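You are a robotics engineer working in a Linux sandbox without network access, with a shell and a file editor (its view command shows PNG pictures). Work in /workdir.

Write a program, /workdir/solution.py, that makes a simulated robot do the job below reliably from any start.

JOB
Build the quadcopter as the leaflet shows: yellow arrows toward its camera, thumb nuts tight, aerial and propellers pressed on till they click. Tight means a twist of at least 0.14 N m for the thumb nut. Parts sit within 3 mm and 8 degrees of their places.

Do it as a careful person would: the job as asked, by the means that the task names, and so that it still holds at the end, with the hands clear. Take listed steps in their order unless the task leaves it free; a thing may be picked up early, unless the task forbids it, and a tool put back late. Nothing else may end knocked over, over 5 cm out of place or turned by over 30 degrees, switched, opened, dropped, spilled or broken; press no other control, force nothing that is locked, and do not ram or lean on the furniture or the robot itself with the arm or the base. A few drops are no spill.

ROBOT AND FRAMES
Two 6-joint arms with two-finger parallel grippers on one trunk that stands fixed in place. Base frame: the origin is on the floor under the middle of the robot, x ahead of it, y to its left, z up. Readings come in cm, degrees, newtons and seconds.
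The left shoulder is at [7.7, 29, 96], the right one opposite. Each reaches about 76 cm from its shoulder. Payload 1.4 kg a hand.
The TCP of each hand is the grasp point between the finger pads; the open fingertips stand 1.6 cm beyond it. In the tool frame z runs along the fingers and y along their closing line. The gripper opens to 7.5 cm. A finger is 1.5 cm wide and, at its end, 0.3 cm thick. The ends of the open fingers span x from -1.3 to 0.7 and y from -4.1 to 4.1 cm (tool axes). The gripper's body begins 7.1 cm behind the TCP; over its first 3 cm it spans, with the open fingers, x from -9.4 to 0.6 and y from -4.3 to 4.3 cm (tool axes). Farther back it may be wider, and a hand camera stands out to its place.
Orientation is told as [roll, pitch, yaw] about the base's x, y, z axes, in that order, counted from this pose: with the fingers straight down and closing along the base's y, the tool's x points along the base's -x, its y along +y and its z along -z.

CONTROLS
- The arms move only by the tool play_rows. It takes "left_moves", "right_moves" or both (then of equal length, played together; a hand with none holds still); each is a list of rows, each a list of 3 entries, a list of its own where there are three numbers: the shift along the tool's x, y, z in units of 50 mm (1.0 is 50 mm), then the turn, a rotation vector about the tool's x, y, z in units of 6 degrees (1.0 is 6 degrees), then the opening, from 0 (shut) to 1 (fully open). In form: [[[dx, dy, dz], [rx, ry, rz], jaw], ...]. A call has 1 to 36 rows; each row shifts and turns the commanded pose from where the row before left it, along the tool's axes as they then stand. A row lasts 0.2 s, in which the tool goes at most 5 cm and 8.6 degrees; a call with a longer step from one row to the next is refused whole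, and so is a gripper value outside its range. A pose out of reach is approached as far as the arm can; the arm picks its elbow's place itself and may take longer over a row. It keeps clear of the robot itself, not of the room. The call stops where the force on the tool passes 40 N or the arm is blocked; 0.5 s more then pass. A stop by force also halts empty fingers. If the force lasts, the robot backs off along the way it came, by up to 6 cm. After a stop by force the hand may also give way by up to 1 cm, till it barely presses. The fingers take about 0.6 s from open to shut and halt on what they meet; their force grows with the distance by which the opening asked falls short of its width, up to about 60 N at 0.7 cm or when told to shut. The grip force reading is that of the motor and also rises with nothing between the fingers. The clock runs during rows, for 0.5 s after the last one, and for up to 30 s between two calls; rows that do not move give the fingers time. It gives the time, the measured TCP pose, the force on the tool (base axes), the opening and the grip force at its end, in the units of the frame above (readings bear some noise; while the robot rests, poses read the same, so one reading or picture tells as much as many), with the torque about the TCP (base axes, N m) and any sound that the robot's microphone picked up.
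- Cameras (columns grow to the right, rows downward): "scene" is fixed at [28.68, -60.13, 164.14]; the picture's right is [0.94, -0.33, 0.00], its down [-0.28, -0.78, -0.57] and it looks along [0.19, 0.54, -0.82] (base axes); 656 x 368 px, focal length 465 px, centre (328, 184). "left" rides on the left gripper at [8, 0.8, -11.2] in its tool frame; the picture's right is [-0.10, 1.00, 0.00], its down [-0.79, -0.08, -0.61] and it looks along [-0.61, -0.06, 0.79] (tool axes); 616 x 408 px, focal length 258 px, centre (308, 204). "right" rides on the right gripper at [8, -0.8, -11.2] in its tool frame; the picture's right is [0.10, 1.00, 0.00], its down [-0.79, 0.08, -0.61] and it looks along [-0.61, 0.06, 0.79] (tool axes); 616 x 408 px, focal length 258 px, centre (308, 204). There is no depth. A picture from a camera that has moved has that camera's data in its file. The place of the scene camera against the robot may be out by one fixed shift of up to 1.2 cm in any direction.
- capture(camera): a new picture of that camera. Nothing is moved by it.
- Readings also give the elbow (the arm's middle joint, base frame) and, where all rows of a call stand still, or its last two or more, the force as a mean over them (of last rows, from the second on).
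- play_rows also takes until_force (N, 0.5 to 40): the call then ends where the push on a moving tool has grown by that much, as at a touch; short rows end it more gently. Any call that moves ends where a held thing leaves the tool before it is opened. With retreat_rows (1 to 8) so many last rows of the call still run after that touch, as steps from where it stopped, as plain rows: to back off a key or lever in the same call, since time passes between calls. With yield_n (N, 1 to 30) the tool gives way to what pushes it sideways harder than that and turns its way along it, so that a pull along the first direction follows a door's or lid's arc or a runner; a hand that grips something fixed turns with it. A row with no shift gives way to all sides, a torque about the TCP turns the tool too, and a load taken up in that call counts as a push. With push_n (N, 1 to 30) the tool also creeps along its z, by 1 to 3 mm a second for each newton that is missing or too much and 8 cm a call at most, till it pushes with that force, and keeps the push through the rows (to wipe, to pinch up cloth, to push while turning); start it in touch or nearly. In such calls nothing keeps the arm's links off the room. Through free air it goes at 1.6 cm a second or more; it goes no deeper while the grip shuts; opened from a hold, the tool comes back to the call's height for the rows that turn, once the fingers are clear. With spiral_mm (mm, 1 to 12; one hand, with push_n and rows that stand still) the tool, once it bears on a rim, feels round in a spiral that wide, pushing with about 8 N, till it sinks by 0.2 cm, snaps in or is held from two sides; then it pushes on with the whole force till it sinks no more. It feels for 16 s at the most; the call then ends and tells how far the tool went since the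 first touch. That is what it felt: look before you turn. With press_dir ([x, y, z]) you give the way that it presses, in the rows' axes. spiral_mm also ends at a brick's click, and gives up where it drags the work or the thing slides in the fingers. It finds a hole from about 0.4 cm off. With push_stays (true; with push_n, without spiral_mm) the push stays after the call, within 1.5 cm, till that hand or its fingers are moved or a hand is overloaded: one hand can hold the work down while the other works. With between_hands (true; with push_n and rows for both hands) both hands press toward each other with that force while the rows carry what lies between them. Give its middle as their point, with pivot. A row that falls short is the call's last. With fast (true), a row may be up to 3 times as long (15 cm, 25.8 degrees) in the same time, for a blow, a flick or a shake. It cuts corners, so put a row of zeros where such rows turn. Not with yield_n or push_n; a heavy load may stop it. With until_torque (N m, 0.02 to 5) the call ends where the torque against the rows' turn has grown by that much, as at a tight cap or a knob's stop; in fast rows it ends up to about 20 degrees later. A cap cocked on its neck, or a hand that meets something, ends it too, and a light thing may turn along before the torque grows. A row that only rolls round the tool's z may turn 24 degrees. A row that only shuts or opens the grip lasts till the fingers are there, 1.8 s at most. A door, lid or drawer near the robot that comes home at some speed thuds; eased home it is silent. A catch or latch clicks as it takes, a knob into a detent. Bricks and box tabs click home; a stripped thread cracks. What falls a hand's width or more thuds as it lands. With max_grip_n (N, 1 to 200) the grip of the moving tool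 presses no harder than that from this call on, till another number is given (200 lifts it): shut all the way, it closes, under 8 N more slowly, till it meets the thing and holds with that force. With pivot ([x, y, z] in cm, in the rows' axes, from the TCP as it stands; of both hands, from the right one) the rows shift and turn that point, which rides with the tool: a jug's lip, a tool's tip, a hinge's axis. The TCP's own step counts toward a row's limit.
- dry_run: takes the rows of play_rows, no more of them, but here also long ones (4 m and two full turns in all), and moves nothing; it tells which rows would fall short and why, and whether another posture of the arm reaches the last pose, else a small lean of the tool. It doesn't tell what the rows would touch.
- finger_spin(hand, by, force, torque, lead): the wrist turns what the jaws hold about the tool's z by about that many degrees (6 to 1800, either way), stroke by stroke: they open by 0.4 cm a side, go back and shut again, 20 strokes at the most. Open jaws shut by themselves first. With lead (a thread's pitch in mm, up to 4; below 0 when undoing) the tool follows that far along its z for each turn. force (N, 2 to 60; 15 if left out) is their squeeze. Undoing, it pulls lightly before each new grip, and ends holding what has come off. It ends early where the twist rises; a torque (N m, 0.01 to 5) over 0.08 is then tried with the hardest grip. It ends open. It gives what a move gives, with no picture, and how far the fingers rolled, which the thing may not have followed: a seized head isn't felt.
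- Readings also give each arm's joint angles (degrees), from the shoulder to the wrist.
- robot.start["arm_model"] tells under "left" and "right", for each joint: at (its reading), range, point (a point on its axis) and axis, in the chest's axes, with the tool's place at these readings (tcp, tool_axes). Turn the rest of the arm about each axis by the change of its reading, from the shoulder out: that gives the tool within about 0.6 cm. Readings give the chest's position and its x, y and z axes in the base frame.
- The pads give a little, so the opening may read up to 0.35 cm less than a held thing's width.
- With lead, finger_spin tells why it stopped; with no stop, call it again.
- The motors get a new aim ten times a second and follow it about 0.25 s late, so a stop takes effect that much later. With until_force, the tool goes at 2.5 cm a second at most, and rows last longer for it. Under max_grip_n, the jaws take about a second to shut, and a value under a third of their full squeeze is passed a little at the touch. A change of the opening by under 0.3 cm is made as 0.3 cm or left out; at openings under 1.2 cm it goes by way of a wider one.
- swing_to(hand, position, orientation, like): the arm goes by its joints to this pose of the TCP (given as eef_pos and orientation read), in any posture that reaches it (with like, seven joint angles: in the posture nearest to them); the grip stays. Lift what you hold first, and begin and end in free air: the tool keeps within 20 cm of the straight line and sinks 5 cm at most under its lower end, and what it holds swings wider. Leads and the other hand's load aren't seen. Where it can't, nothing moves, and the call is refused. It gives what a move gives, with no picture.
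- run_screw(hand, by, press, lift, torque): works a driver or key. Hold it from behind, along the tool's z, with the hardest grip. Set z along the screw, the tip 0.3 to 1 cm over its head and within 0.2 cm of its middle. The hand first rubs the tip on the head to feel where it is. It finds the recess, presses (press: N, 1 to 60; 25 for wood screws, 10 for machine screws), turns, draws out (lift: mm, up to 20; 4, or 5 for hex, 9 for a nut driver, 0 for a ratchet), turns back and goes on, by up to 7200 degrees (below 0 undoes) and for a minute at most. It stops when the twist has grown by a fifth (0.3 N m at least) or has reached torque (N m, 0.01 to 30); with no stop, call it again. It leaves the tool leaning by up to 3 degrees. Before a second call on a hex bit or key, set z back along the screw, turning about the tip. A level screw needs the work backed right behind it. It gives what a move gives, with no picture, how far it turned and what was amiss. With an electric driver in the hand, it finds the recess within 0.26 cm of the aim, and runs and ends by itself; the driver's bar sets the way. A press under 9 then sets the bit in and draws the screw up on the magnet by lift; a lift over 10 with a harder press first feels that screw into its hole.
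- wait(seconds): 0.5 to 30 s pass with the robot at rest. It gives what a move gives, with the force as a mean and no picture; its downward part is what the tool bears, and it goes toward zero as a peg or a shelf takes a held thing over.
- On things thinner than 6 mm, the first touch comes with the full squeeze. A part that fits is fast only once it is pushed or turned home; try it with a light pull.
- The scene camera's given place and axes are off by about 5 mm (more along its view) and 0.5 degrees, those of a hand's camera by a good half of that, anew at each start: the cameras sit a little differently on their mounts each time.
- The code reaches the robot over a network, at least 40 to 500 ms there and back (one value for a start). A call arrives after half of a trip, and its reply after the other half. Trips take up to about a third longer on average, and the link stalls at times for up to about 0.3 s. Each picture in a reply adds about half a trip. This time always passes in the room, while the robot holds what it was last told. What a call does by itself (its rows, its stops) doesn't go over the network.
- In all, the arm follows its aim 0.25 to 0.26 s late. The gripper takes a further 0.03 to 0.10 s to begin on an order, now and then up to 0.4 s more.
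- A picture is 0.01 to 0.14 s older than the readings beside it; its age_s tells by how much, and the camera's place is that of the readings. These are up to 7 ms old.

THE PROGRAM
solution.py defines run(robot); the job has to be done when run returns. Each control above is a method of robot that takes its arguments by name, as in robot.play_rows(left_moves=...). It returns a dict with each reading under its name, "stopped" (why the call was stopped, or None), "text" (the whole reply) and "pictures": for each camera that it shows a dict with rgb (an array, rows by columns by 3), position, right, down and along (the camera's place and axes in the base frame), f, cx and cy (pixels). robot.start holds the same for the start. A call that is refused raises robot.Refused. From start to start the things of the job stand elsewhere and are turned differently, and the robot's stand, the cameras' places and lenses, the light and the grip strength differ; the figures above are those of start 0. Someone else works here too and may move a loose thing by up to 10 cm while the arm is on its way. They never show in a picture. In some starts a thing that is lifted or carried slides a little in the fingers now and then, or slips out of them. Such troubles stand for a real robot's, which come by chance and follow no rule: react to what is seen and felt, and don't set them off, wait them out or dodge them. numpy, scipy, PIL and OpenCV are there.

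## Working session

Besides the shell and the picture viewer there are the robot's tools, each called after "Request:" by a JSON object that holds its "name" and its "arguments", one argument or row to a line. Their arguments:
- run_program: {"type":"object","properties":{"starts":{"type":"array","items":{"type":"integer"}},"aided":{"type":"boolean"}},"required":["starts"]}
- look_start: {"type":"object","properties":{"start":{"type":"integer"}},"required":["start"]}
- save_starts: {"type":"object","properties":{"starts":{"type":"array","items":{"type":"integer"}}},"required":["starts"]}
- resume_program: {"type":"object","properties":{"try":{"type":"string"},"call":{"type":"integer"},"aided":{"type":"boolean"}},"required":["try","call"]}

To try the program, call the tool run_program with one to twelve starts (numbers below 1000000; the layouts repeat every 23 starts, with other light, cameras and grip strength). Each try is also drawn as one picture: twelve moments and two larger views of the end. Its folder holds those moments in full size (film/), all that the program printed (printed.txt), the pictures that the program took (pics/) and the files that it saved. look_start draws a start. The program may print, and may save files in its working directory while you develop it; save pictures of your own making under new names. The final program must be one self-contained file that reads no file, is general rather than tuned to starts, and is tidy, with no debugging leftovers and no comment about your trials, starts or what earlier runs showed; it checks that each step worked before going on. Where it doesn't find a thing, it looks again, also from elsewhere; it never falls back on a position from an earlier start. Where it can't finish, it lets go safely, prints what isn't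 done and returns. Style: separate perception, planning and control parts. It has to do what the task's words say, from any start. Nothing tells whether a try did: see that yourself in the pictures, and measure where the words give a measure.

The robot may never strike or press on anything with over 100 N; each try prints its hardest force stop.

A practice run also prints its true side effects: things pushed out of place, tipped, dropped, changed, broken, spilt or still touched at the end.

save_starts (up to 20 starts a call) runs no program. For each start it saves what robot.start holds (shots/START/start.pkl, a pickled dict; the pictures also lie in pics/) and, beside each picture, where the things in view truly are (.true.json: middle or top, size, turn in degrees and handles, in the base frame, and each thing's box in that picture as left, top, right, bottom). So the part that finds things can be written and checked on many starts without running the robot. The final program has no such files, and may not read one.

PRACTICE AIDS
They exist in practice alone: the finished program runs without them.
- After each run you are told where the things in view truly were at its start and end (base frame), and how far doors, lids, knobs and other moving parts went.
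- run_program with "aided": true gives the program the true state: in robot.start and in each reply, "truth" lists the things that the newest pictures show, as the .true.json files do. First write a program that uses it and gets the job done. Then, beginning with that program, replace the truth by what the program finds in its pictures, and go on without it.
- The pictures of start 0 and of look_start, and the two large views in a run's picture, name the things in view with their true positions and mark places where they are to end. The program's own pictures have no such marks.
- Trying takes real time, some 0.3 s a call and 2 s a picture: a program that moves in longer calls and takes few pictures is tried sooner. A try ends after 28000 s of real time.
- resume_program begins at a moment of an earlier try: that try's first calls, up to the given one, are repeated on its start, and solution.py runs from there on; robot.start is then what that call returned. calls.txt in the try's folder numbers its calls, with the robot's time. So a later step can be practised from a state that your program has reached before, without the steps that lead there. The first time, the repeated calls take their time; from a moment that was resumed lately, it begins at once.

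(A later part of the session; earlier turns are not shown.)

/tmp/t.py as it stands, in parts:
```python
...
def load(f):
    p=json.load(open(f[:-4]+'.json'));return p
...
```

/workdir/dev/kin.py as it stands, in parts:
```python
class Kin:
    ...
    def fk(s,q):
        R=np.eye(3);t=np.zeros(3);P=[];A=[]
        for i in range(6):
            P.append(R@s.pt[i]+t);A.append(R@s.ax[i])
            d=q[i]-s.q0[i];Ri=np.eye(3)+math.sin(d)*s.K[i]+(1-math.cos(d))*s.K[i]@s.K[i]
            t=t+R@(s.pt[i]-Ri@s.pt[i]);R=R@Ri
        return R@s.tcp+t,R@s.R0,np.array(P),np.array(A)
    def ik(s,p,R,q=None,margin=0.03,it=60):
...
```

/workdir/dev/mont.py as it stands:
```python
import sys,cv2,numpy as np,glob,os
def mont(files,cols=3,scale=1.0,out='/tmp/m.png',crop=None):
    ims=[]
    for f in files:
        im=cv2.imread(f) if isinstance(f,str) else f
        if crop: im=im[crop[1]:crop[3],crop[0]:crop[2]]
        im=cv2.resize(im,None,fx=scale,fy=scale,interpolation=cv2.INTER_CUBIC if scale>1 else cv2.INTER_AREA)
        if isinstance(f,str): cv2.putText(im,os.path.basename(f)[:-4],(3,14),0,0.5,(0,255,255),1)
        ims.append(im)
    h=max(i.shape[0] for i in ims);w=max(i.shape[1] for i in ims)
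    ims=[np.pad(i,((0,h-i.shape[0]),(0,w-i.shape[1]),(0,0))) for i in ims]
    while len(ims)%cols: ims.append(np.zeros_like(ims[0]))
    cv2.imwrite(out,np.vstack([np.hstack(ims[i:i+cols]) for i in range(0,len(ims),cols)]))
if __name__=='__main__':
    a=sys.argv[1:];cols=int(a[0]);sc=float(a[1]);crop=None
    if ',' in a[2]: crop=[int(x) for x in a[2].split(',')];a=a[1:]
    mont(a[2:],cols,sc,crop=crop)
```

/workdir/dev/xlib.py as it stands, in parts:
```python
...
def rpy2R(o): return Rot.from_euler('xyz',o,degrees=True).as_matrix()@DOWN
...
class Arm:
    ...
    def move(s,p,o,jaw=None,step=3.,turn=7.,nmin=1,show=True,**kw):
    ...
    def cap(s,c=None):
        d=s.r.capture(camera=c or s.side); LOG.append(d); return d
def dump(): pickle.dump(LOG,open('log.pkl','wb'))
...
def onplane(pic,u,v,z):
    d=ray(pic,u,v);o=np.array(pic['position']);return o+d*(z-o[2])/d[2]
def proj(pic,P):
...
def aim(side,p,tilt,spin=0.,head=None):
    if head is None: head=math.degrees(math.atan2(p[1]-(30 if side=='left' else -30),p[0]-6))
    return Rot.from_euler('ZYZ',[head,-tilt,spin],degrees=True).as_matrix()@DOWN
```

View /tmp/a.png

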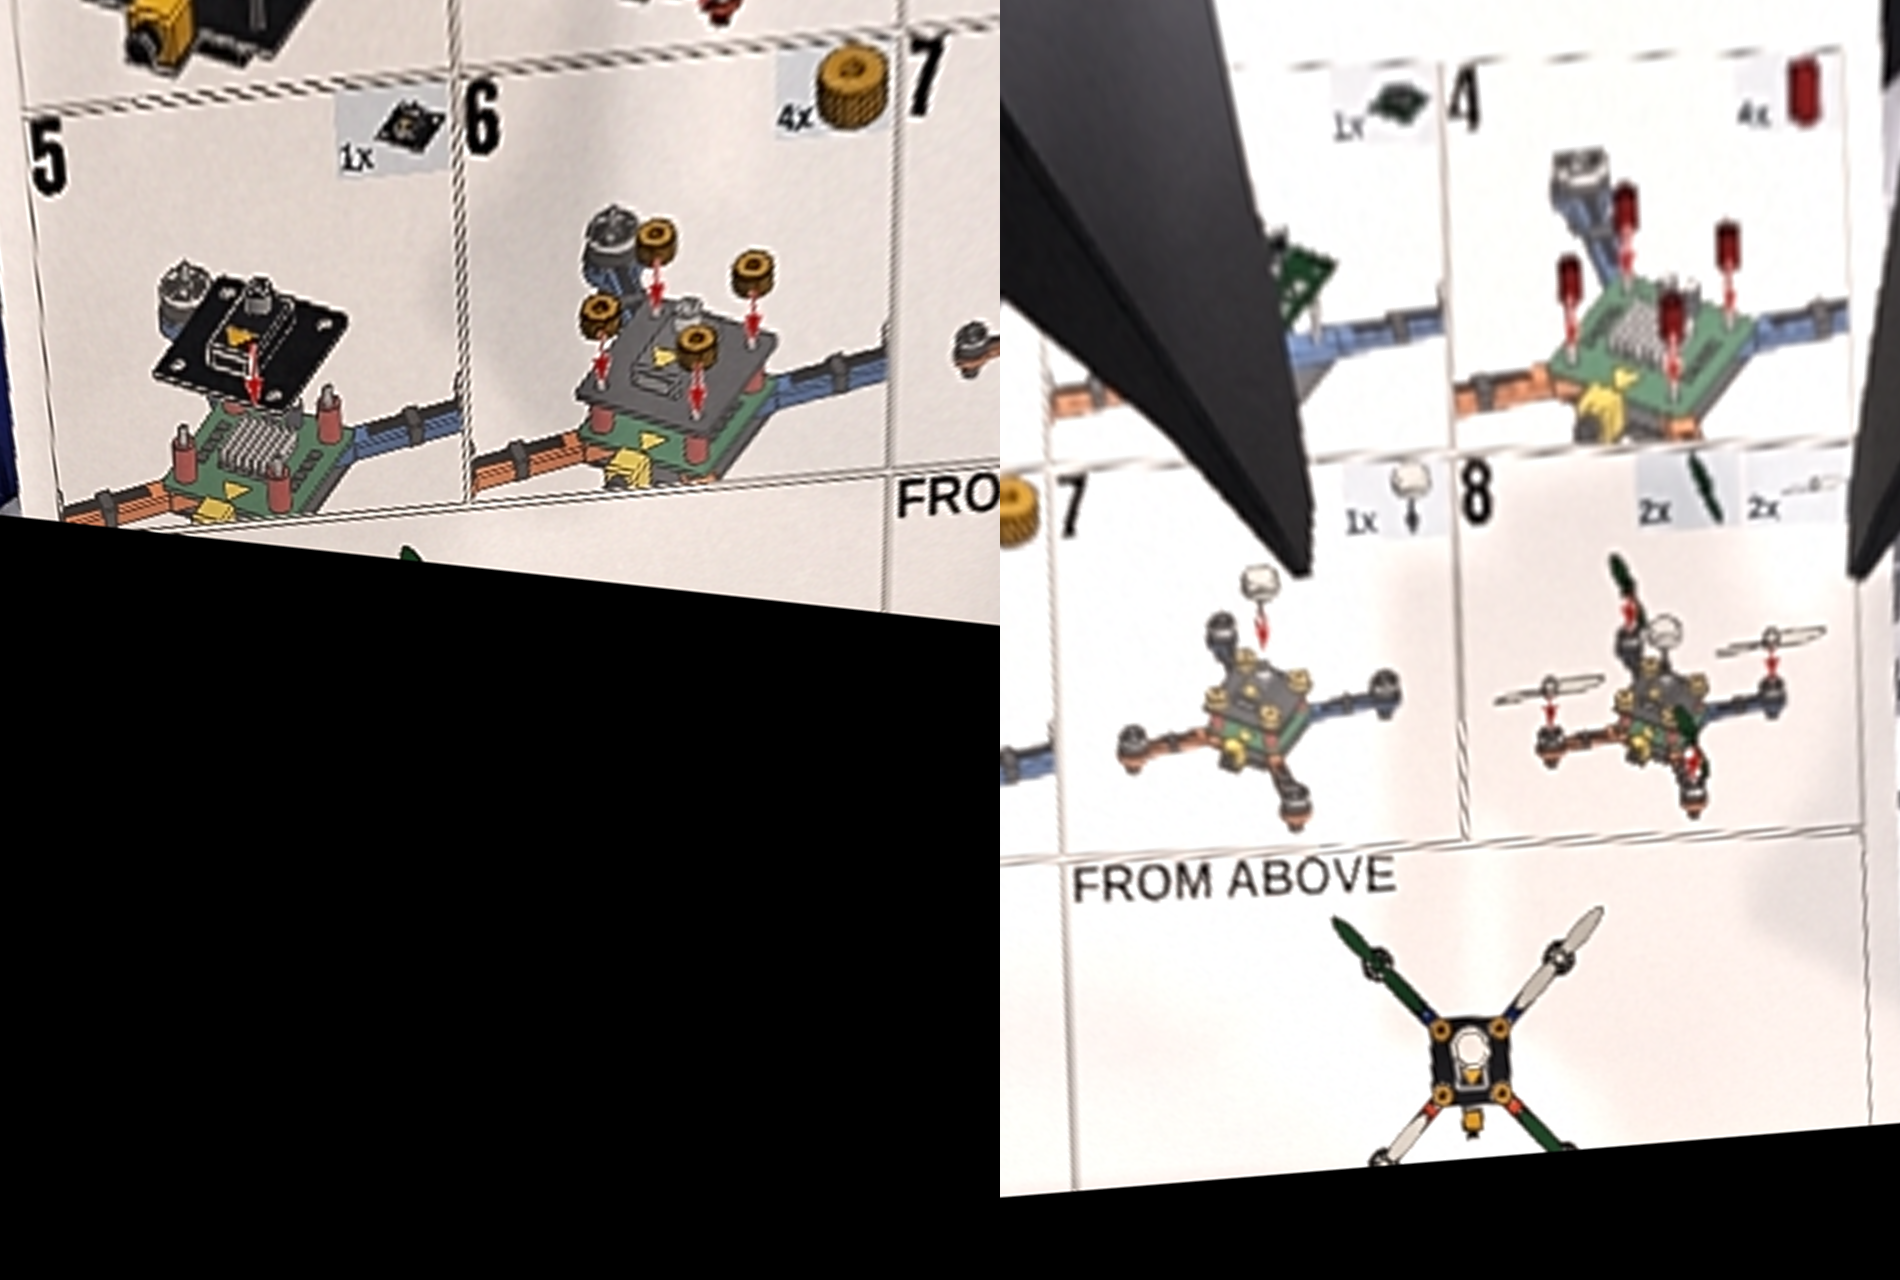

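```bash
cd /workdir; python3 -c "
import sys; sys.path.insert(0,'dev')
from mont import *
P='runs/004_start0/pics/'
def c(n,x,y,w=210,h=170): return cv2.imread(P+n+'.png')[y:y+h,x:x+w]
a=cv2.resize(cv2.imread('/tmp/l_009_left.png')[100:600,0:900],(210*1,117))
mont([c('014_left',145,0),c('022_left',110,60),c('018_left',280,50),c('028_left',160,10,260,100),c('033_left',240,40,260,170),c('044_right',230,0),c('022_left',340,10),c('052_right',270,20,260,220),c('049_right',200,40,260,170)],3,2.6)
"

```

```text
(no output)
```

View /tmp/m.png

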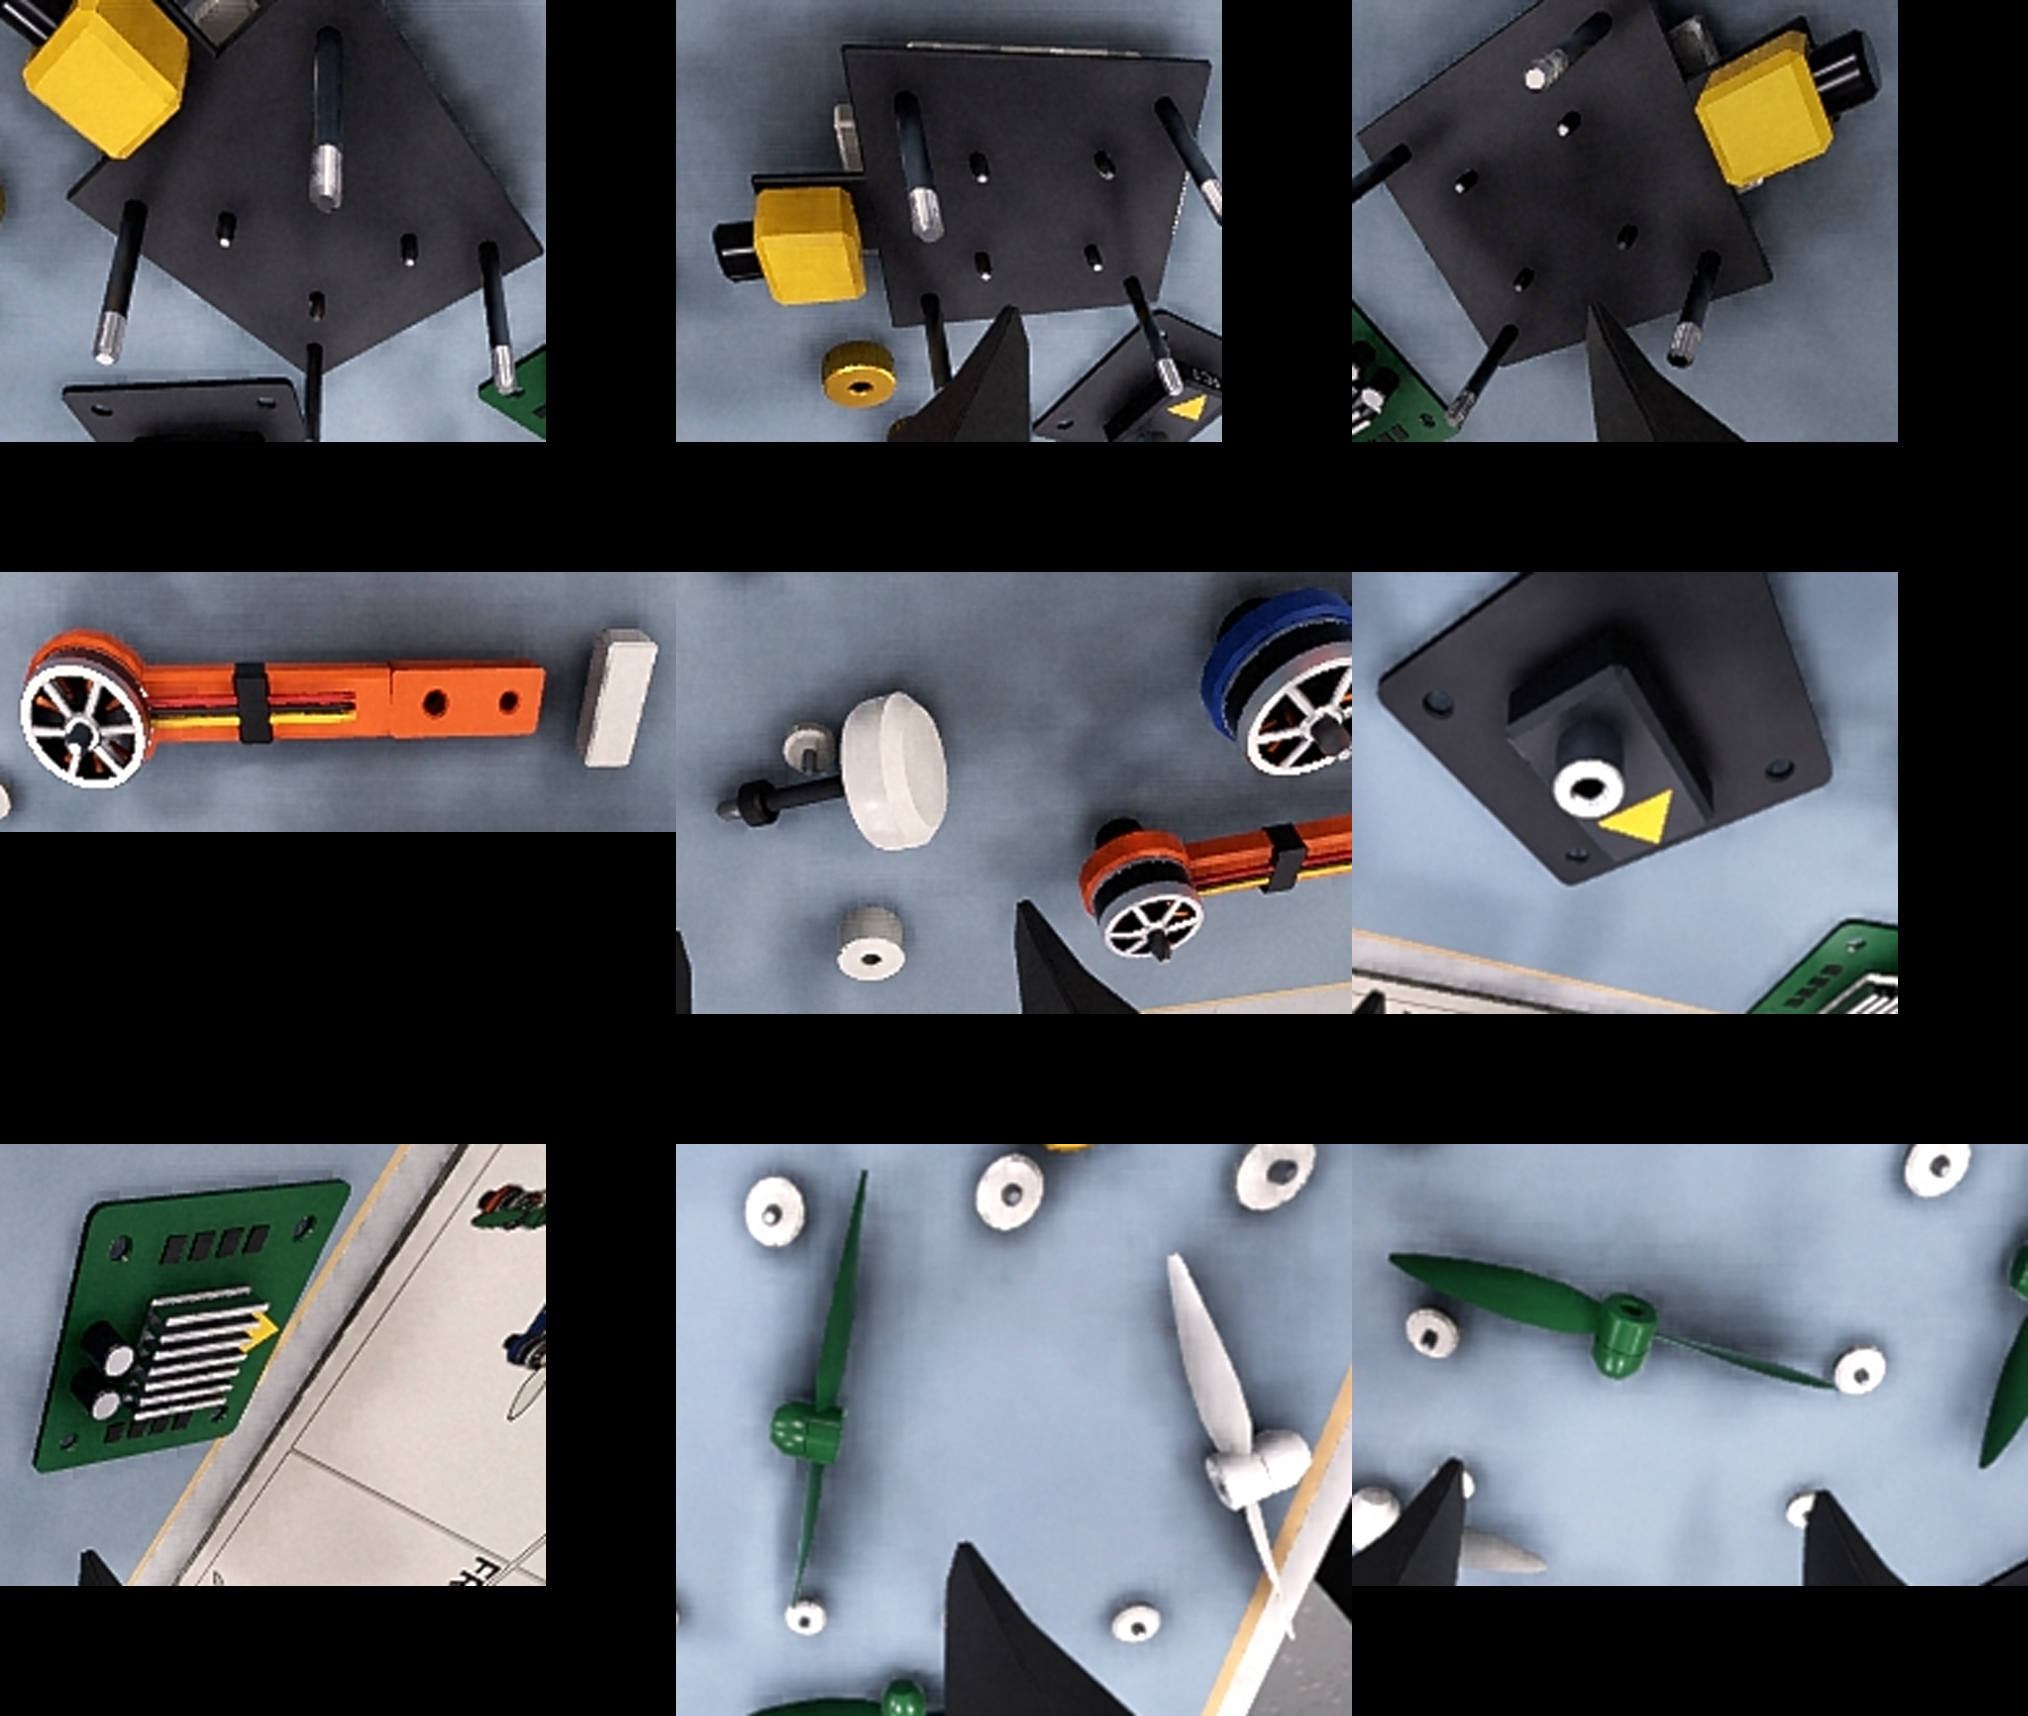

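```bash
cd /workdir
cat > dev/x1.py <<'EOF'
def run(robot):
    rng=np.random.default_rng(1)
    out=[]
    for side,sg in (('left',1),('right',-1)):
        A=Arm(robot,side);K=Kin(robot.start,side)
        O=Arm(robot,'right' if sg>0 else 'left')
        if sg>0: O.move([30,-40,97],aim('right',[30,-40,97],0),show=False)
        n=0;q=None
        while n<26:
            p=np.array([rng.uniform(38,62),sg*rng.uniform(-3,38),rng.uniform(87,93)])
            tilt=rng.uniform(-10,35);spin=rng.uniform(-100,100);lean=rng.uniform(-25,25)
            o=aim(side,p,tilt,spin)
            h=p-[6,30*sg,0];h[2]=0;o=Rot.from_rotvec(h/np.linalg.norm(h)*lean,degrees=True).as_matrix()@o
            qq,e=K.ik(p,o,margin=0.15)
            if e>0.05: continue
            ok=True
            for t in np.linspace(0,1,8):
                Rm=A.cR@Rot.from_rotvec(t*Rot.from_matrix(A.cR.T@o).as_rotvec()).as_matrix()
                if n and K.ik(A.cp+t*(p-A.cp),Rm,margin=0.05)[1]>0.05: ok=False;break
            if not ok: continue
            if n==0: A.move([42,sg*22,92],aim(side,[42,sg*22,92],15),show=False)
            d=A.move(p,o,step=4.5,turn=8.4,show=False);d=A.move(p,o,show=False);c=A.cap()
            out.append(dict(side=side,qc=qq,d=d,pic=c['pictures'][side],truth=c.get('truth')));n+=1
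        A.move([42,sg*22,92],aim(side,[42,sg*22,92],15),show=False)
        A.move([30,40*sg,97],aim(side,[30,40*sg,97],0),show=False)
    pickle.dump((robot.start,out),open('cal.pkl','wb'))
EOF
cat dev/xlib.py dev/kin.py dev/x1.py > solution.py
```

```text
(no output)
```

Request:
{"name": "run_program", "arguments": {
  "starts": [0,3,9],
  "aided": true
}}

```text
start 0: the program ran to its end; ended at 211 s after 163 calls; force stops 0; side effects: none; picture: runs/005_start0/film.png
truly, at the start (base frame, cm): motor arm middle [48.0, 33.5, 77.0], turned -91.0 degrees; motor arm middle [62.0, 37.3, 77.7], turned -90.0 degrees; motor arm middle [39.0, 37.4, 77.0], turned -64.0 degrees; motor arm middle [54.9, 39.8, 77.7], turned -78.0 degrees; power board middle [68.4, 5.5, 75.8], turned 100.0 degrees; spacer middle [36.3, 25.7, 76.1], turned 101.0 degrees; spacer middle [41.9, 6.9, 76.1], turned 84.0 degrees; spacer middle [43.7, 16.2, 76.1], turned 64.0 degrees; spacer middle [45.4, -0.4, 76.1], turned -176.0 degrees; controller deck middle [61.5, -9.7, 76.4], turned 146.0 degrees; thumb nut middle [37.4, 5.8, 75.6], turned 120.0 degrees; thumb nut middle [50.1, -5.2, 75.6], turned 96.0 degrees; thumb nut middle [51.5, -9.6, 75.6], turned -127.0 degrees; thumb nut middle [43.9, -35.8, 75.6], turned 36.0 degrees; satellite aerial middle [57.2, 23.5, 76.2], turned 139.0 degrees; propeller middle [37.7, -27.3, 75.8], turned -61.0 degrees
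truly, at the end (base frame, cm): motor arm middle [48.0, 33.5, 77.0], turned -91.0 degrees; motor arm middle [62.0, 37.3, 77.7], turned -90.0 degrees; motor arm middle [39.0, 37.4, 77.0], turned -64.0 degrees; motor arm middle [54.9, 39.8, 77.7], turned -78.0 degrees; power board middle [68.4, 5.5, 75.8], turned 100.0 degrees; spacer middle [36.3, 25.7, 76.1], turned 101.0 degrees; spacer middle [41.9, 6.9, 76.1], turned 84.0 degrees; spacer middle [43.7, 16.2, 76.1], turned 64.0 degrees; spacer middle [45.4, -0.4, 76.1], turned -176.0 degrees; controller deck middle [61.5, -9.7, 76.4], turned 146.0 degrees; thumb nut middle [37.4, 5.8, 75.6], turned 120.0 degrees; thumb nut middle [50.1, -5.2, 75.6], turned 96.0 degrees; thumb nut middle [51.5, -9.6, 75.6], turned -127.0 degrees; thumb nut middle [43.9, -35.8, 75.6], turned 36.0 degrees; satellite aerial middle [57.2, 23.5, 76.2], turned 139.0 degrees; propeller middle [37.7, -27.3, 75.8], turned -61.0 degrees

start 3: the program ran to its end; ended at 246 s after 163 calls; force stops 0; side effects: none; picture: runs/005_start3/film.png
truly, at the start (base frame, cm): motor arm middle [48.0, 27.3, 77.7], turned -90.0 degrees; motor arm middle [70.1, 6.5, 77.0], turned -60.0 degrees; motor arm middle [38.3, 30.9, 77.7], turned -104.0 degrees; motor arm middle [55.0, 27.3, 77.7], turned -90.0 degrees; power board middle [66.0, -31.5, 76.6], turned -90.0 degrees; spacer middle [36.4, 13.6, 76.1], turned -150.0 degrees; spacer middle [47.2, 2.7, 76.1], turned 82.0 degrees; spacer middle [42.9, -12.9, 76.1], turned 142.0 degrees; spacer middle [43.8, 16.2, 76.1], turned -76.0 degrees; controller deck middle [61.9, -19.2, 76.4], turned 156.0 degrees; thumb nut middle [38.0, -15.2, 75.6], turned -30.0 degrees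; thumb nut middle [47.7, -16.0, 75.6], turned 44.0 degrees; thumb nut middle [44.3, -6.6, 75.6], turned -101.0 degrees; thumb nut middle [42.1, -26.6, 75.6], turned -54.0 degrees; satellite aerial middle [66.0, 18.3, 76.2], turned 160.0 degrees; propeller middle [37.6, -42.9, 75.8], turned -72.0 degrees
truly, at the end (base frame, cm): motor arm middle [48.0, 27.3, 77.7], turned -90.0 degrees; motor arm middle [70.1, 6.5, 77.0], turned -60.0 degrees; motor arm middle [38.3, 30.9, 77.7], turned -104.0 degrees; motor arm middle [55.0, 27.3, 77.7], turned -90.0 degrees; power board middle [66.0, -31.5, 76.6], turned -90.0 degrees; spacer middle [36.4, 13.6, 76.1], turned -150.0 degrees; spacer middle [47.2, 2.7, 76.1], turned 82.0 degrees; spacer middle [42.9, -12.9, 76.1], turned 142.0 degrees; spacer middle [43.8, 16.2, 76.1], turned -76.0 degrees; controller deck middle [61.9, -19.2, 76.4], turned 156.0 degrees; thumb nut middle [38.0, -15.2, 75.6], turned -30.0 degrees; thumb nut middle [47.7, -16.0, 75.6], turned 44.0 degrees; thumb nut middle [44.3, -6.6, 75.6], turned -101.0 degrees; thumb nut middle [42.1, -26.6, 75.6], turned -54.0 degrees; satellite aerial middle [66.0, 18.3, 76.2], turned 160.0 degrees; propeller middle [37.4, -42.9, 75.8], turned -65.0 degrees

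start 9: the program ran to its end; ended at 191 s after 163 calls; force stops 0; side effects: none; picture: runs/005_start9/film.png
truly, at the start (base frame, cm): motor arm middle [45.5, 42.6, 76.7], turned -89.0 degrees; motor arm middle [70.8, 31.4, 77.0], turned 80.0 degrees; motor arm middle [41.0, 37.3, 77.7], turned -90.0 degrees; motor arm middle [55.0, 37.3, 77.7], turned -90.0 degrees; power board middle [75.4, -32.4, 75.6], turned -129.0 degrees; spacer middle [38.8, 10.9, 76.1], turned 125.0 degrees; spacer middle [56.7, 12.9, 76.1], turned -60.0 degrees; spacer middle [42.1, 14.0, 76.1], turned 90.0 degrees; spacer middle [43.3, 0.1, 76.1], turned 116.0 degrees; controller deck middle [58.9, -11.1, 76.4], turned -10.0 degrees; thumb nut middle [47.5, -17.5, 75.6], turned 114.0 degrees; thumb nut middle [48.1, -5.3, 75.6], turned -19.0 degrees; thumb nut middle [35.8, -17.9, 75.6], turned 71.0 degrees; thumb nut middle [41.4, -9.8, 75.6], turned -138.0 degrees; satellite aerial middle [63.1, 33.8, 76.2], turned -50.0 degrees; propeller middle [36.9, -31.5, 75.8], turned 110.0 degrees
truly, at the end (base frame, cm): motor arm middle [70.8, 31.4, 77.0], turned 80.0 degrees; motor arm middle [55.0, 37.3, 77.7], turned -90.0 degrees; power board middle [75.4, -32.4, 75.6], turned -129.0 degrees; spacer middle [38.8, 10.9, 76.1], turned 125.0 degrees; spacer middle [56.7, 12.9, 76.1], turned -60.0 degrees; spacer middle [42.1, 14.0, 76.1], turned 90.0 degrees; spacer middle [43.3, 0.1, 76.1], turned 116.0 degrees; controller deck middle [58.9, -11.1, 76.4], turned -10.0 degrees; thumb nut middle [47.5, -17.5, 75.6], turned 114.0 degrees; thumb nut middle [48.1, -5.3, 75.6], turned -19.0 degrees; thumb nut middle [35.8, -17.9, 75.6], turned 71.0 degrees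; thumb nut middle [41.4, -9.8, 75.6], turned -138.0 degrees; satellite aerial middle [63.1, 33.8, 76.2], turned -50.0 degrees; propeller middle [36.9, -31.5, 75.8], turned 110.0 degrees; propeller middle [48.6, -33.5, 75.8], turned 86.0 degrees; propeller middle [45.0, -34.0, 76.6], turned -90.0 degrees
```

```bash
cd /workdir; ls -la --time-style=full-iso runs/*/cal.pkl
```

```text
-rw-r--r-- 1 agent agent 41809421 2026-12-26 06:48:27.803463077 +0000 runs/005_start0/cal.pkl
-rw-r--r-- 1 agent agent 41809396 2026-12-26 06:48:27.463463065 +0000 runs/005_start3/cal.pkl
-rw-r--r-- 1 agent agent 41809252 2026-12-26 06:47:45.327461525 +0000 runs/005_start9/cal.pkl
```

```bash
cd /workdir; cat > dev/sfm.py <<'EOF'
import sys,cv2
exec(open('dev/xlib.py').read());exec(open('dev/kin.py').read())
import scipy.sparse as sp, scipy.sparse.linalg as spl
def camR(p): return Rot.from_matrix(np.array([p['right'],p['down'],p['along']]).T).as_matrix()
def tracks(out):
    sift=cv2.SIFT_create(3000,contrastThreshold=0.02)
    masks={}
    for side in('left','right'):
        st=np.array([cv2.cvtColor(o['pic']['rgb'],cv2.COLOR_RGB2GRAY) for o in out if o['side']==side])
        m=(np.percentile(st,75,axis=0)<110).astype(np.uint8);m[:140]=0
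        masks[side]=1-cv2.dilate(m,np.ones((9,9)))
    F=[]
    for o in out:
        g=cv2.cvtColor(o['pic']['rgb'],cv2.COLOR_RGB2GRAY)
        k,d=sift.detectAndCompute(g,masks[o['side']]);d=np.sqrt(d/d.sum(1,keepdims=True))
        F.append((np.array([x.pt for x in k])+0.25,d))
    par={}
    def find(a):
        while par.setdefault(a,a)!=a: a=par[a]
        return a
    for i in range(len(out)):
        for j in range(i):
            S=F[i][1]@F[j][1].T;b=S.argmax(1);s=np.partition(S,-2,axis=1)[:,-2:]
            d1=np.sqrt(np.maximum(2-2*s[:,1],0));d2=np.sqrt(2-2*s[:,0])
            ok=np.where((d1<0.75*d2)&(S.argmax(0)[b]==np.arange(len(b))))[0]
            if len(ok)<15: continue
            Km=np.array([[257.5,0,308],[0,257.5,204],[0,0,1]])
            E,inl=cv2.findEssentialMat(F[i][0][ok],F[j][0][b[ok]],Km,cv2.USAC_ACCURATE,0.999,0.8)
            if E is None or inl.sum()<15: continue
            _,R,t,_=cv2.recoverPose(E[:3],F[i][0][ok],F[j][0][b[ok]],Km,mask=inl.copy())
            if Rot.from_matrix(R.T@camR(out[j]['pic']).T@camR(out[i]['pic'])).magnitude()>0.25: continue
            for a in ok[inl.ravel()>0]: par[find((i,a))]=find((j,b[a]))
    T={}
    for a in list(par): T.setdefault(find(a),[]).append(a)
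    obs=[]
    n=0
    for t in T.values():
        if len(t)<3 or len({a[0] for a in t})<len(t): continue
        for i,a in t: obs.append((i,n,*F[i][0][a]))
        n+=1
    return np.array(obs)
def skew(v):
    S=np.zeros(v.shape[:-1]+(3,3));S[...,0,1]=-v[...,2];S[...,0,2]=v[...,1];S[...,1,2]=-v[...,0];return S-np.swapaxes(S,-1,-2)
def ba(out,obs):
    ci=obs[:,0].astype(int);pi=obs[:,1].astype(int);uv=(obs[:,2:]-[308,204])/257.5
    R0=np.array([camR(o['pic']) for o in out]);C0=np.array([o['pic']['position'] for o in out]);R=R0.copy();C=C0.copy()
    N=pi.max()+1;M=len(out)
    d=np.einsum('nij,nj->ni',R[ci],np.c_[uv,np.ones(len(uv))]);d/=np.linalg.norm(d,axis=1)[:,None]
    A=np.zeros((N,3,3));b=np.zeros((N,3));Pm=np.eye(3)-d[:,:,None]*d[:,None]
    np.add.at(A,pi,Pm+0.003*np.eye(3));np.add.at(b,pi,np.einsum('nij,nj->ni',Pm,C[ci])+0.003*(C[ci]+50*d));X=np.linalg.solve(A,b[...,None])[...,0]
    k=np.zeros(3)
    for it in range(60):
        D=X[pi]-C[ci];c=np.einsum('nji,nj->ni',R[ci],D);z=np.maximum(c[:,2],3)
        u=c[:,:2]/z[:,None];r2=(uv**2).sum(1)[:,None]
        r=(u-uv*(1+k[0]+k[1]*r2))*257.5
        e=np.linalg.norm(r,axis=1);sc=max(0.5,20*0.85**it);w=1/np.sqrt(1+(e/sc)**2)*(c[:,2]>3)/max(0.5,sc/3)
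        Jp=np.zeros((len(r),2,3));Jp[:,0,0]=Jp[:,1,1]=1/z;Jp[:,:,2]=-u/z[:,None];Jp=257.5*Jp@np.swapaxes(R[ci],1,2)
        J=np.concatenate([Jp,-Jp,Jp@skew(D),-257.5*uv[:,:,None],-257.5*(uv*r2)[:,:,None]],2)*w[:,None,None]
        cols=np.c_[6*M+2+3*pi[:,None]+np.arange(3),6*ci[:,None]+np.arange(6),np.full(len(r),6*M),np.full(len(r),6*M+1)]
        Js=sp.csr_matrix((J.ravel(),(np.repeat(np.arange(2*len(r)),11),np.repeat(cols,2,axis=0).ravel())),shape=(2*len(r),6*M+2+3*N))
        pw=np.r_[np.tile([1,1,1,5,5,5.],M),10,10,np.zeros(3*N)]
        pr=np.r_[np.c_[C-C0,Rot.from_matrix(R@np.swapaxes(R0,1,2)).as_rotvec()].ravel(),k[:2],np.zeros(3*N)]
        H=(Js.T@Js);H=H+sp.diags(pw**2+1e-4*H.diagonal()*(it<45)+1e-4);g=Js.T@(r*w[:,None]).ravel()+pw**2*pr
        n=6*M+2;H=H.tocsr();Hpp=H[n:,n:].tobsr((3,3));inv=sp.bsr_matrix((np.linalg.inv(Hpp.data),Hpp.indices,Hpp.indptr)).tocsr();B=H[:n,n:]
        S=(H[:n,:n]-B@inv@B.T).toarray();dc=-np.linalg.solve(S,g[:n]-B@(inv@g[n:]));dp=-inv@(g[n:]+B.T@dc)
        dd=dc[:6*M].reshape(M,6);C+=dd[:,:3];R=Rot.from_rotvec(dd[:,3:]).as_matrix()@R;k[:2]+=dc[6*M:];X+=dp.reshape(N,3)
    print('median err',np.median(e),'k',k,'inl per cam',np.bincount(ci[e<1],minlength=M))
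    return C,R,X,np.bincount(ci[e<1],minlength=M)
if __name__=='__main__':
  for f in sys.argv[1:]:
    st,out=pickle.load(open(f,'rb'))
    obs=tracks(out);C,R,X,n=ba(out,obs)
    pickle.dump((C,R,X,n),open(f[:-4]+'_ba.pkl','wb'))
EOF
time python3 dev/sfm.py runs/005_start*/cal.pkl
```

```text
median err 0.0042167937834675946 k [-9.99928769e-01 -1.25327316e-05  0.00000000e+00] inl per cam [ 65 127  93  12  94  77  41 190  92  61  29  58 115 127  88  92  80   0
  76  86 122  24 134 183   5  66 133   0 102  47 145  38   0 179 109  34
  62 162  71 141  60 246  33  25  41  24 113  14  19   0  96   0]
median err 0.003117382070334174 k [-9.99970820e-01 -5.28460237e-06  0.00000000e+00] inl per cam [ 53  96 156  46 118 261 221 210 274 210  74  84  78 279  84  43  97   0
 128 248 201  53 153 157   0 116 158   0 192 140 177  70   0 268 107 181
 180  93 145 147 162 217 186  33  92 131 186 143 101   0  74  10]
median err 0.008247942393578655 k [-9.99899107e-01 -1.61747601e-05  0.00000000e+00] inl per cam [ 93 131 163  31  87 151  44 212 155 123  64 121 136 180 164 128 100  24
  75 144 170  39 193 225   6  79  62   0  98  23 119  17   0 117  74  36
  73  31  81  76  32 140  39  19  38  43  67  20  14   0  53   0]
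real	0m58.175s
user	1m31.065s
sys	0m1.953s
```

```bash
cd /workdir; sed -i 's/,M),10,10,np/,M),1e5 if it<45 else 100,1e5 if it<45 else 100,np/' dev/sfm.py; export OPENBLAS_NUM_THREADS=1; time python3 dev/sfm.py runs/005_start*/cal.pkl
cat > /tmp/t.py <<'EOF'
exec(open('dev/sfm.py').read().split("if __name__")[0])
from scipy.optimize import least_squares
np.set_printoptions(linewidth=200,suppress=True,precision=2)
for s in (0,3,9):
    st,out=pickle.load(open(f'runs/005_start{s}/cal.pkl','rb'));C,R,X,n=pickle.load(open(f'runs/005_start{s}/cal_ba.pkl','rb'))
    Ks={k:Kin(st,k) for k in('left','right')}
    I=[i for i in range(len(out)) if n[i]>=35]
    if s==0:
      for i in I[:14]:
        o=out[i];print(i,np.round(np.array(o['d'][o['side']+'_joint angles'])[Kin.IDX]),C[i]-o['pic']['position'],Rot.from_matrix(R[i]@camR(o['pic']).T).as_rotvec(degrees=True))
    def grav(K,q):
        p,Rt,P,A=K.fk(q)
        ms=[(1.0,(P[1]+P[2])/2,2),(1.2,(P[2]+P[3])/2,3),(0.5,P[4],4),(0.4,P[5],5),(0.7,p-9*Rt[:,2]-3*Rt[:,0],6)]
        t=np.zeros(6)
        for m,c,k in ms:
            for j in range(k): t[j]+=A[j]@np.cross((c-P[j])/100,[0,0,-9.81*m])
        return t
    def res(x,mode,raw=False):
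        out_=[]
        Rg=Rot.from_rotvec(x[:3]).as_matrix()
        for i in I:
            o=out[i];K=Ks[o['side']];y=x[7:37] if o['side']=='left' else x[37:67]
            q=np.radians(np.array(o['d'][o['side']+'_joint angles'])[K.IDX])
            p0,R0,_,_=K.fk(q);g=grav(K,q)
            dq=y[:6].copy()
            if mode>=1: dq+=y[12:18]*g
            if mode>=2: dq+=y[18:24]*np.tanh(g/0.05)
            if mode>=3: dq+=y[24:30]*np.clip((o['qc']-q)/np.radians(0.2),-1,1)
            p1,R1,_,_=K.fk(q+dq)
            c=p1+R1@(R0.T@(o['pic']['position']-p0)+y[6:9]);Rc=R1@Rot.from_rotvec(y[9:12]).as_matrix()@R0.T@camR(o['pic'])
            out_.append(np.r_[10*(c-([50,0,90]+x[3:6]+(1+x[6])*Rg@(C[i]-[50,0,90]))),Rot.from_matrix(Rc@(Rg@R[i]).T).as_rotvec(degrees=True)*3])
        out_=np.array(out_)
        if raw: return out_
        pw=np.r_[[10]*6,[2]*3,[50]*3,[30]*18]
        return np.r_[out_.ravel(),x[7:37]*pw,x[37:]*pw]
    for mode in (0,1,2,3):
        r=least_squares(res,np.zeros(67),args=(mode,),loss='soft_l1',max_nfev=15)
        e=res(r.x,mode,True);print('start',s,'mode',mode,'rms mm',np.sqrt((e[:,:3]**2).mean(0)),'deg',np.sqrt((e[:,3:]**2).mean(0))/3,'scale',round(r.x[6],4))
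        if mode in(1,3):
          for y in (r.x[7:37],r.x[37:]): print('    off',np.degrees(y[:6]),'cam',y[6:9],np.degrees(y[9:12]),'sag',np.degrees(y[12:18]),*((np.degrees(y[18:24]),np.degrees(y[24:30])) if mode==3 else ()))
EOF
time python3 /tmp/t.py
```

```text
median err 0.19815109090392205 k [-0.00494315 -0.00199294  0.        ] inl per cam [ 55 116  81  11  84  67  37 180  84  55  26  47 107 114  82  88  66   0
  72  78 110  22 123 169   4  57 122   0  85  38 133  37   0 158  92  24
  57 146  59 129  58 227  22  23  36  22  94  12  13   0  88   0]
median err 0.22296863043983445 k [-0.00170688 -0.00062246  0.        ] inl per cam [ 43  86 138  38 105 234 198 187 251 190  63  71  68 247  69  37  85   0
 109 225 174  48 138 140   0 100 143   0 165 124 157  63   0 247  95 152
 163  80 128 125 139 194 156  30  73 106 166 123  83   0  56   9]
median err 0.20604245295984808 k [-0.00501023 -0.00180372  0.        ] inl per cam [ 77 119 150  25  74 135  34 199 141 101  59 113 123 160 154 116  79  22
  63 128 144  37 181 211   6  71  53   0  86  19 105  16   0 107  67  32
  59  27  70  63  23 134  33  15  32  40  60  19  13   0  41   0]
0 [ -5.  22. 106.  19.  88. -33.] [-0.17 -0.2  -0.29] [-0.93  2.6  -1.45]
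1 [  5.  24.  97.  48.  86. -68.] [ 0.21 -0.1  -0.15] [-0.37  2.57 -1.05]
2 [ 37.  46.  59.  49. 111.  18.] [-0.14  0.84  0.01] [ 2.89  2.36 -1.3 ]
4 [ 14.   7. 120.  31. 110. -54.] [ 0.29 -0.04 -0.2 ] [ 0.5   2.91 -1.41]
5 [32. 24. 96. 32. 86. 70.] [-0.3   0.39 -0.7 ] [ 2.63  1.82 -0.91]
6 [32. 39. 72. 47. 77. 63.] [-0.37  0.29 -0.43] [ 2.37  1.67 -1.01]
7 [ 18.   2. 124.  21.  94. -63.] [ 0.25  0.03 -0.39] [ 1.28  2.71 -1.41]
8 [  6.   9. 116.  32.  85.  27.] [-0.57 -0.07 -0.08] [ 0.09  2.29 -1.38]
9 [ -3.  52.  44.  78.  83. -11.] [-0.33 -0.22  0.47] [-1.13  2.34 -1.28]
11 [  6.  58.  34.  64. 111.  15.] [-1.12  0.11  0.26] [-0.11  3.56 -1.68]
12 [ 12.  50.  57.  61.  72. -55.] [0.08 0.2  0.01] [ 0.48  2.4  -0.94]
13 [-6. 29. 93. 35. 71.  6.] [-0.44 -0.27  0.04] [-1.    2.22 -1.38]
14 [ 25.  52.  57.  43. 104. -73.] [ 0.54  0.2  -0.02] [ 1.79  2.94 -1.25]
15 [ 38.  21. 110.  25. 117. -21.] [0.26 0.6  0.16] [ 2.75  2.43 -1.09]
start 0 mode 0 rms mm [0.91 0.68 0.74] deg [0.2  0.19 0.14] scale 0.0054
start 0 mode 1 rms mm [1.99 2.59 1.38] deg [0.27 0.22 0.15] scale 0.0103
    off [-0.36  1.99 -1.18  4.67 -0.77 -1.6 ] cam [0.03 0.   0.  ] [ 0.16 -0.1  -0.27] sag [-0.   -0.04 -0.2   0.39  0.15 -0.67]
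    off [-0.7  -0.11 -0.74  1.98  0.36  1.23] cam [-0.03  0.    0.  ] [0.14 0.11 0.85] sag [-0.    0.04 -0.05  0.62  0.43  0.19]
start 0 mode 2 rms mm [2.02 2.28 1.22] deg [0.26 0.2  0.17] scale 0.0097
start 0 mode 3 rms mm [1.91 1.96 1.09] deg [0.26 0.2  0.17] scale 0.0092
    off [-0.31  1.32 -2.42  3.13 -0.78 -1.36] cam [0.1  0.01 0.01] [ 0.27  0.05 -0.12] sag [ 0.   -0.04  0.25  0.07 -1.34 -0.  ] [-0.    0.56 -1.22  1.56  0.34 -0.35] [-0.16 -0.    0.01  0.03  0.07 -0.13]
    off [-0.41 -0.29 -0.26  1.46  0.29  1.  ] cam [-0.12  0.    0.01] [0.11 0.1  0.73] sag [ 0.    0.06 -0.08  0.38  0.74 -0.02] [ 0.   -0.14 -0.09  0.63 -0.02  0.22] [-0.16 -0.03  0.14  0.17  0.11 -0.43]
start 3 mode 0 rms mm [0.8  0.78 0.64] deg [0.19 0.15 0.1 ] scale 0.0099
start 3 mode 1 rms mm [1.4  1.27 0.76] deg [0.41 0.18 0.11] scale 0.0141
    off [-1.2   1.1  -2.5   2.39 -0.45  2.13] cam [-0.   -0.01 -0.01] [ 0.05 -0.11  2.46] sag [ 0.   -0.05  0.24  0.39 -0.07  0.09]
    off [-0.22 -0.53 -0.9   0.62 -0.84 -2.38] cam [ 0.02 -0.01  0.  ] [ 0.   -0.02  0.88] sag [-0.    0.03  0.13  0.11 -0.15 -0.23]
start 3 mode 2 rms mm [0.69 0.76 0.49] deg [0.08 0.06 0.09] scale 0.0091
start 3 mode 3 rms mm [0.7  0.78 0.43] deg [0.08 0.07 0.08] scale 0.009
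    off [-1.5   0.37  0.83  1.8  -0.68  0.23] cam [ 0.01 -0.38 -0.33] [-0.01 -0.03  0.35] sag [-0.    0.05 -0.04  0.4   0.47 -0.01] [-0.    0.04  0.09  0.14  0.08  0.05] [-0.04 -0.04 -0.04 -0.03  0.02 -0.03]
    off [ 0.5   0.31  0.26  0.16 -1.23 -1.05] cam [ 0.08 -0.2   0.03] [0.05 0.01 0.15] sag [ 0.    0.06 -0.04  0.41  0.91 -0.  ] [-0.    0.03  0.03  0.26  0.12  0.15] [ 0.06  0.02 -0.01 -0.01 -0.13  0.11]
start 9 mode 0 rms mm [0.51 0.56 0.63] deg [0.16 0.17 0.16] scale 0.006
start 9 mode 1 rms mm [0.35 0.51 0.45] deg [0.09 0.12 0.14] scale 0.0048
    off [ 0.58  0.02 -0.08 -1.73  0.84  0.46] cam [-0.11  0.02 -0.07] [ 0.12  0.17 -0.04] sag [-0.    0.06 -0.1   0.59  1.19  0.69]
    off [-0.58 -1.1  -0.06 -2.03 -0.63 -1.58] cam [ 0.3  -0.11 -0.02] [0.02 0.35 0.02] sag [0.   0.13 0.05 0.5  0.98 0.1 ]
start 9 mode 2 rms mm [0.39 0.49 0.46] deg [0.09 0.11 0.13] scale 0.0054
start 9 mode 3 rms mm [0.53 0.59 0.46] deg [0.09 0.16 0.14] scale 0.0021
    off [ 0.37 -0.92  0.92 -0.85  0.92  0.41] cam [-0.11 -0.   -0.08] [ 0.1   0.1  -0.13] sag [ 0.    0.12 -0.3   0.86  0.94 -0.04] [-0.   -0.1   0.09 -0.15  0.05  0.26] [-0.05  0.03 -0.01 -0.03 -0.11  0.09]
    off [-0.02 -1.11  0.12 -1.11 -0.48 -1.37] cam [ 0.23 -0.03 -0.01] [0.01 0.23 0.29] sag [-0.    0.16 -0.09  0.9   0.32 -0.03] [ 0.   -0.15  0.03 -0.18  0.16 -0.02] [-0.03 -0.15 -0.03 -0.1  -0.08 -0.22]
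real	0m56.053s
user	0m52.763s
sys	0m2.452s

real	5m14.001s
user	5m10.033s
sys	0m0.181s
```

```bash
cd /workdir
cat > /tmp/t.py <<'EOF'
exec(open('dev/sfm.py').read().split("if __name__")[0])
np.set_printoptions(linewidth=200,suppress=True,precision=2)
st,out=pickle.load(open(f'runs/005_start0/cal.pkl','rb'))
Ks={k:Kin(st,k) for k in('left','right')}
E=[];T=[]
for o in out[:26]:
    s=o['side'];K=Ks[s];d=o['d'];q=np.radians(np.array(d[s+'_joint angles'])[K.IDX]);p,R,P,A=K.fk(q)
    J=np.vstack([np.cross(A,p-P).T/100,A.T]);tau=J.T@np.r_[d[s+'_ft_force'],d[s+'_moment']]
    q2,_=K.ik(np.array(d[s+'_eef_pos']),rpy2R(d[s+'_orientation']),q)
    E.append(np.degrees(o['qc']-q2));T.append(tau)
    if len(E)<14: print(E[-1],tau)
E=np.array(E);T=np.array(T)
for j in range(6): print(j,np.polyfit(T[:,j],E[:,j],1),np.corrcoef(T[:,j],E[:,j])[0,1].round(2))
import sys; sys.path.insert(0,'dev')
from mont import *
a=[np.median([o['pic']['rgb'] for o in out if o['side']==s],axis=0).astype(np.uint8)[...,::-1] for s in ('left','right')]
a=[(255*(x/255.)**0.5).astype(np.uint8) for x in a]
b=cv2.imread('shots/4/pics/000_scene.png');c=cv2.imread('shots/9/pics/000_scene.png');e=cv2.imread('shots/11/pics/000_scene.png')
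g=lambda x:cv2.resize((255*(x/255.)**0.5).astype(np.uint8),(616,408),interpolation=cv2.INTER_CUBIC)
mont(a+[g(b[0:220,0:332]),g(c[0:170,130:387])],2,1.4)
EOF
python3 /tmp/t.py
```

```text
[-0.08  0.09  0.05  0.2  -0.28 -0.3 ] [ 0.14  0.02 -0.06 -0.05 -0.04  0.  ]
[ 0.04  0.14 -0.53  0.8   0.05 -0.42] [ 0.03  0.3   0.74  0.5  -0.08  0.11]
[ 0.24  0.76 -1.15  1.25  0.19  0.53] [-0.17  0.83  1.19  0.82  0.01 -0.04]
[-0.1   0.14 -0.31  0.06 -0.19  0.01] [-0.03  0.   -0.08 -0.06  0.09 -0.01]
[-0.37 -0.04 -0.23  0.16 -0.35 -0.43] [ 0.12 -0.1  -0.56 -0.38 -0.06 -0.02]
[ 0.1  -0.47 -0.3   0.63 -0.07  0.32] [-0.4  -0.37 -0.61 -0.32  0.12  0.04]
[-0.02 -0.08  0.31  0.28 -0.15 -0.27] [ 0.32  0.31  0.75  0.56 -0.1  -0.11]
[-0.29 -0.28  0.39 -0.39 -0.54 -0.54] [-0.09 -0.24 -0.7  -0.42  0.03 -0.02]
[-0.16  0.02  0.07  0.28 -0.27  0.09] [-0.07  0.07  0.07  0.05  0.06 -0.05]
[ 0.01 -0.32  0.36  0.17  0.12 -0.11] [ 0.44  1.33  2.11  1.82 -0.13  0.15]
[ 0.   -0.35  0.83 -0.07  0.32 -0.36] [-0.11  0.03  0.48  0.47  0.02  0.07]
[ 0.17  2.47 -3.72  1.96  0.23  0.32] [-0.85  1.57  2.64  2.66  0.17 -0.17]
[ 0.11  0.57 -0.86  0.69 -0.16 -0.37] [ 0.37  0.47  0.62  0.42 -0.1   0.12]
0 [-0.22 -0.01] -0.36
1 [ 0.89 -0.06] 0.7
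2 [-0.6  -0.05] -0.6
3 [0.45 0.17] 0.61
4 [0.56 0.01] 0.2
5 [-1.18 -0.11] -0.28
```

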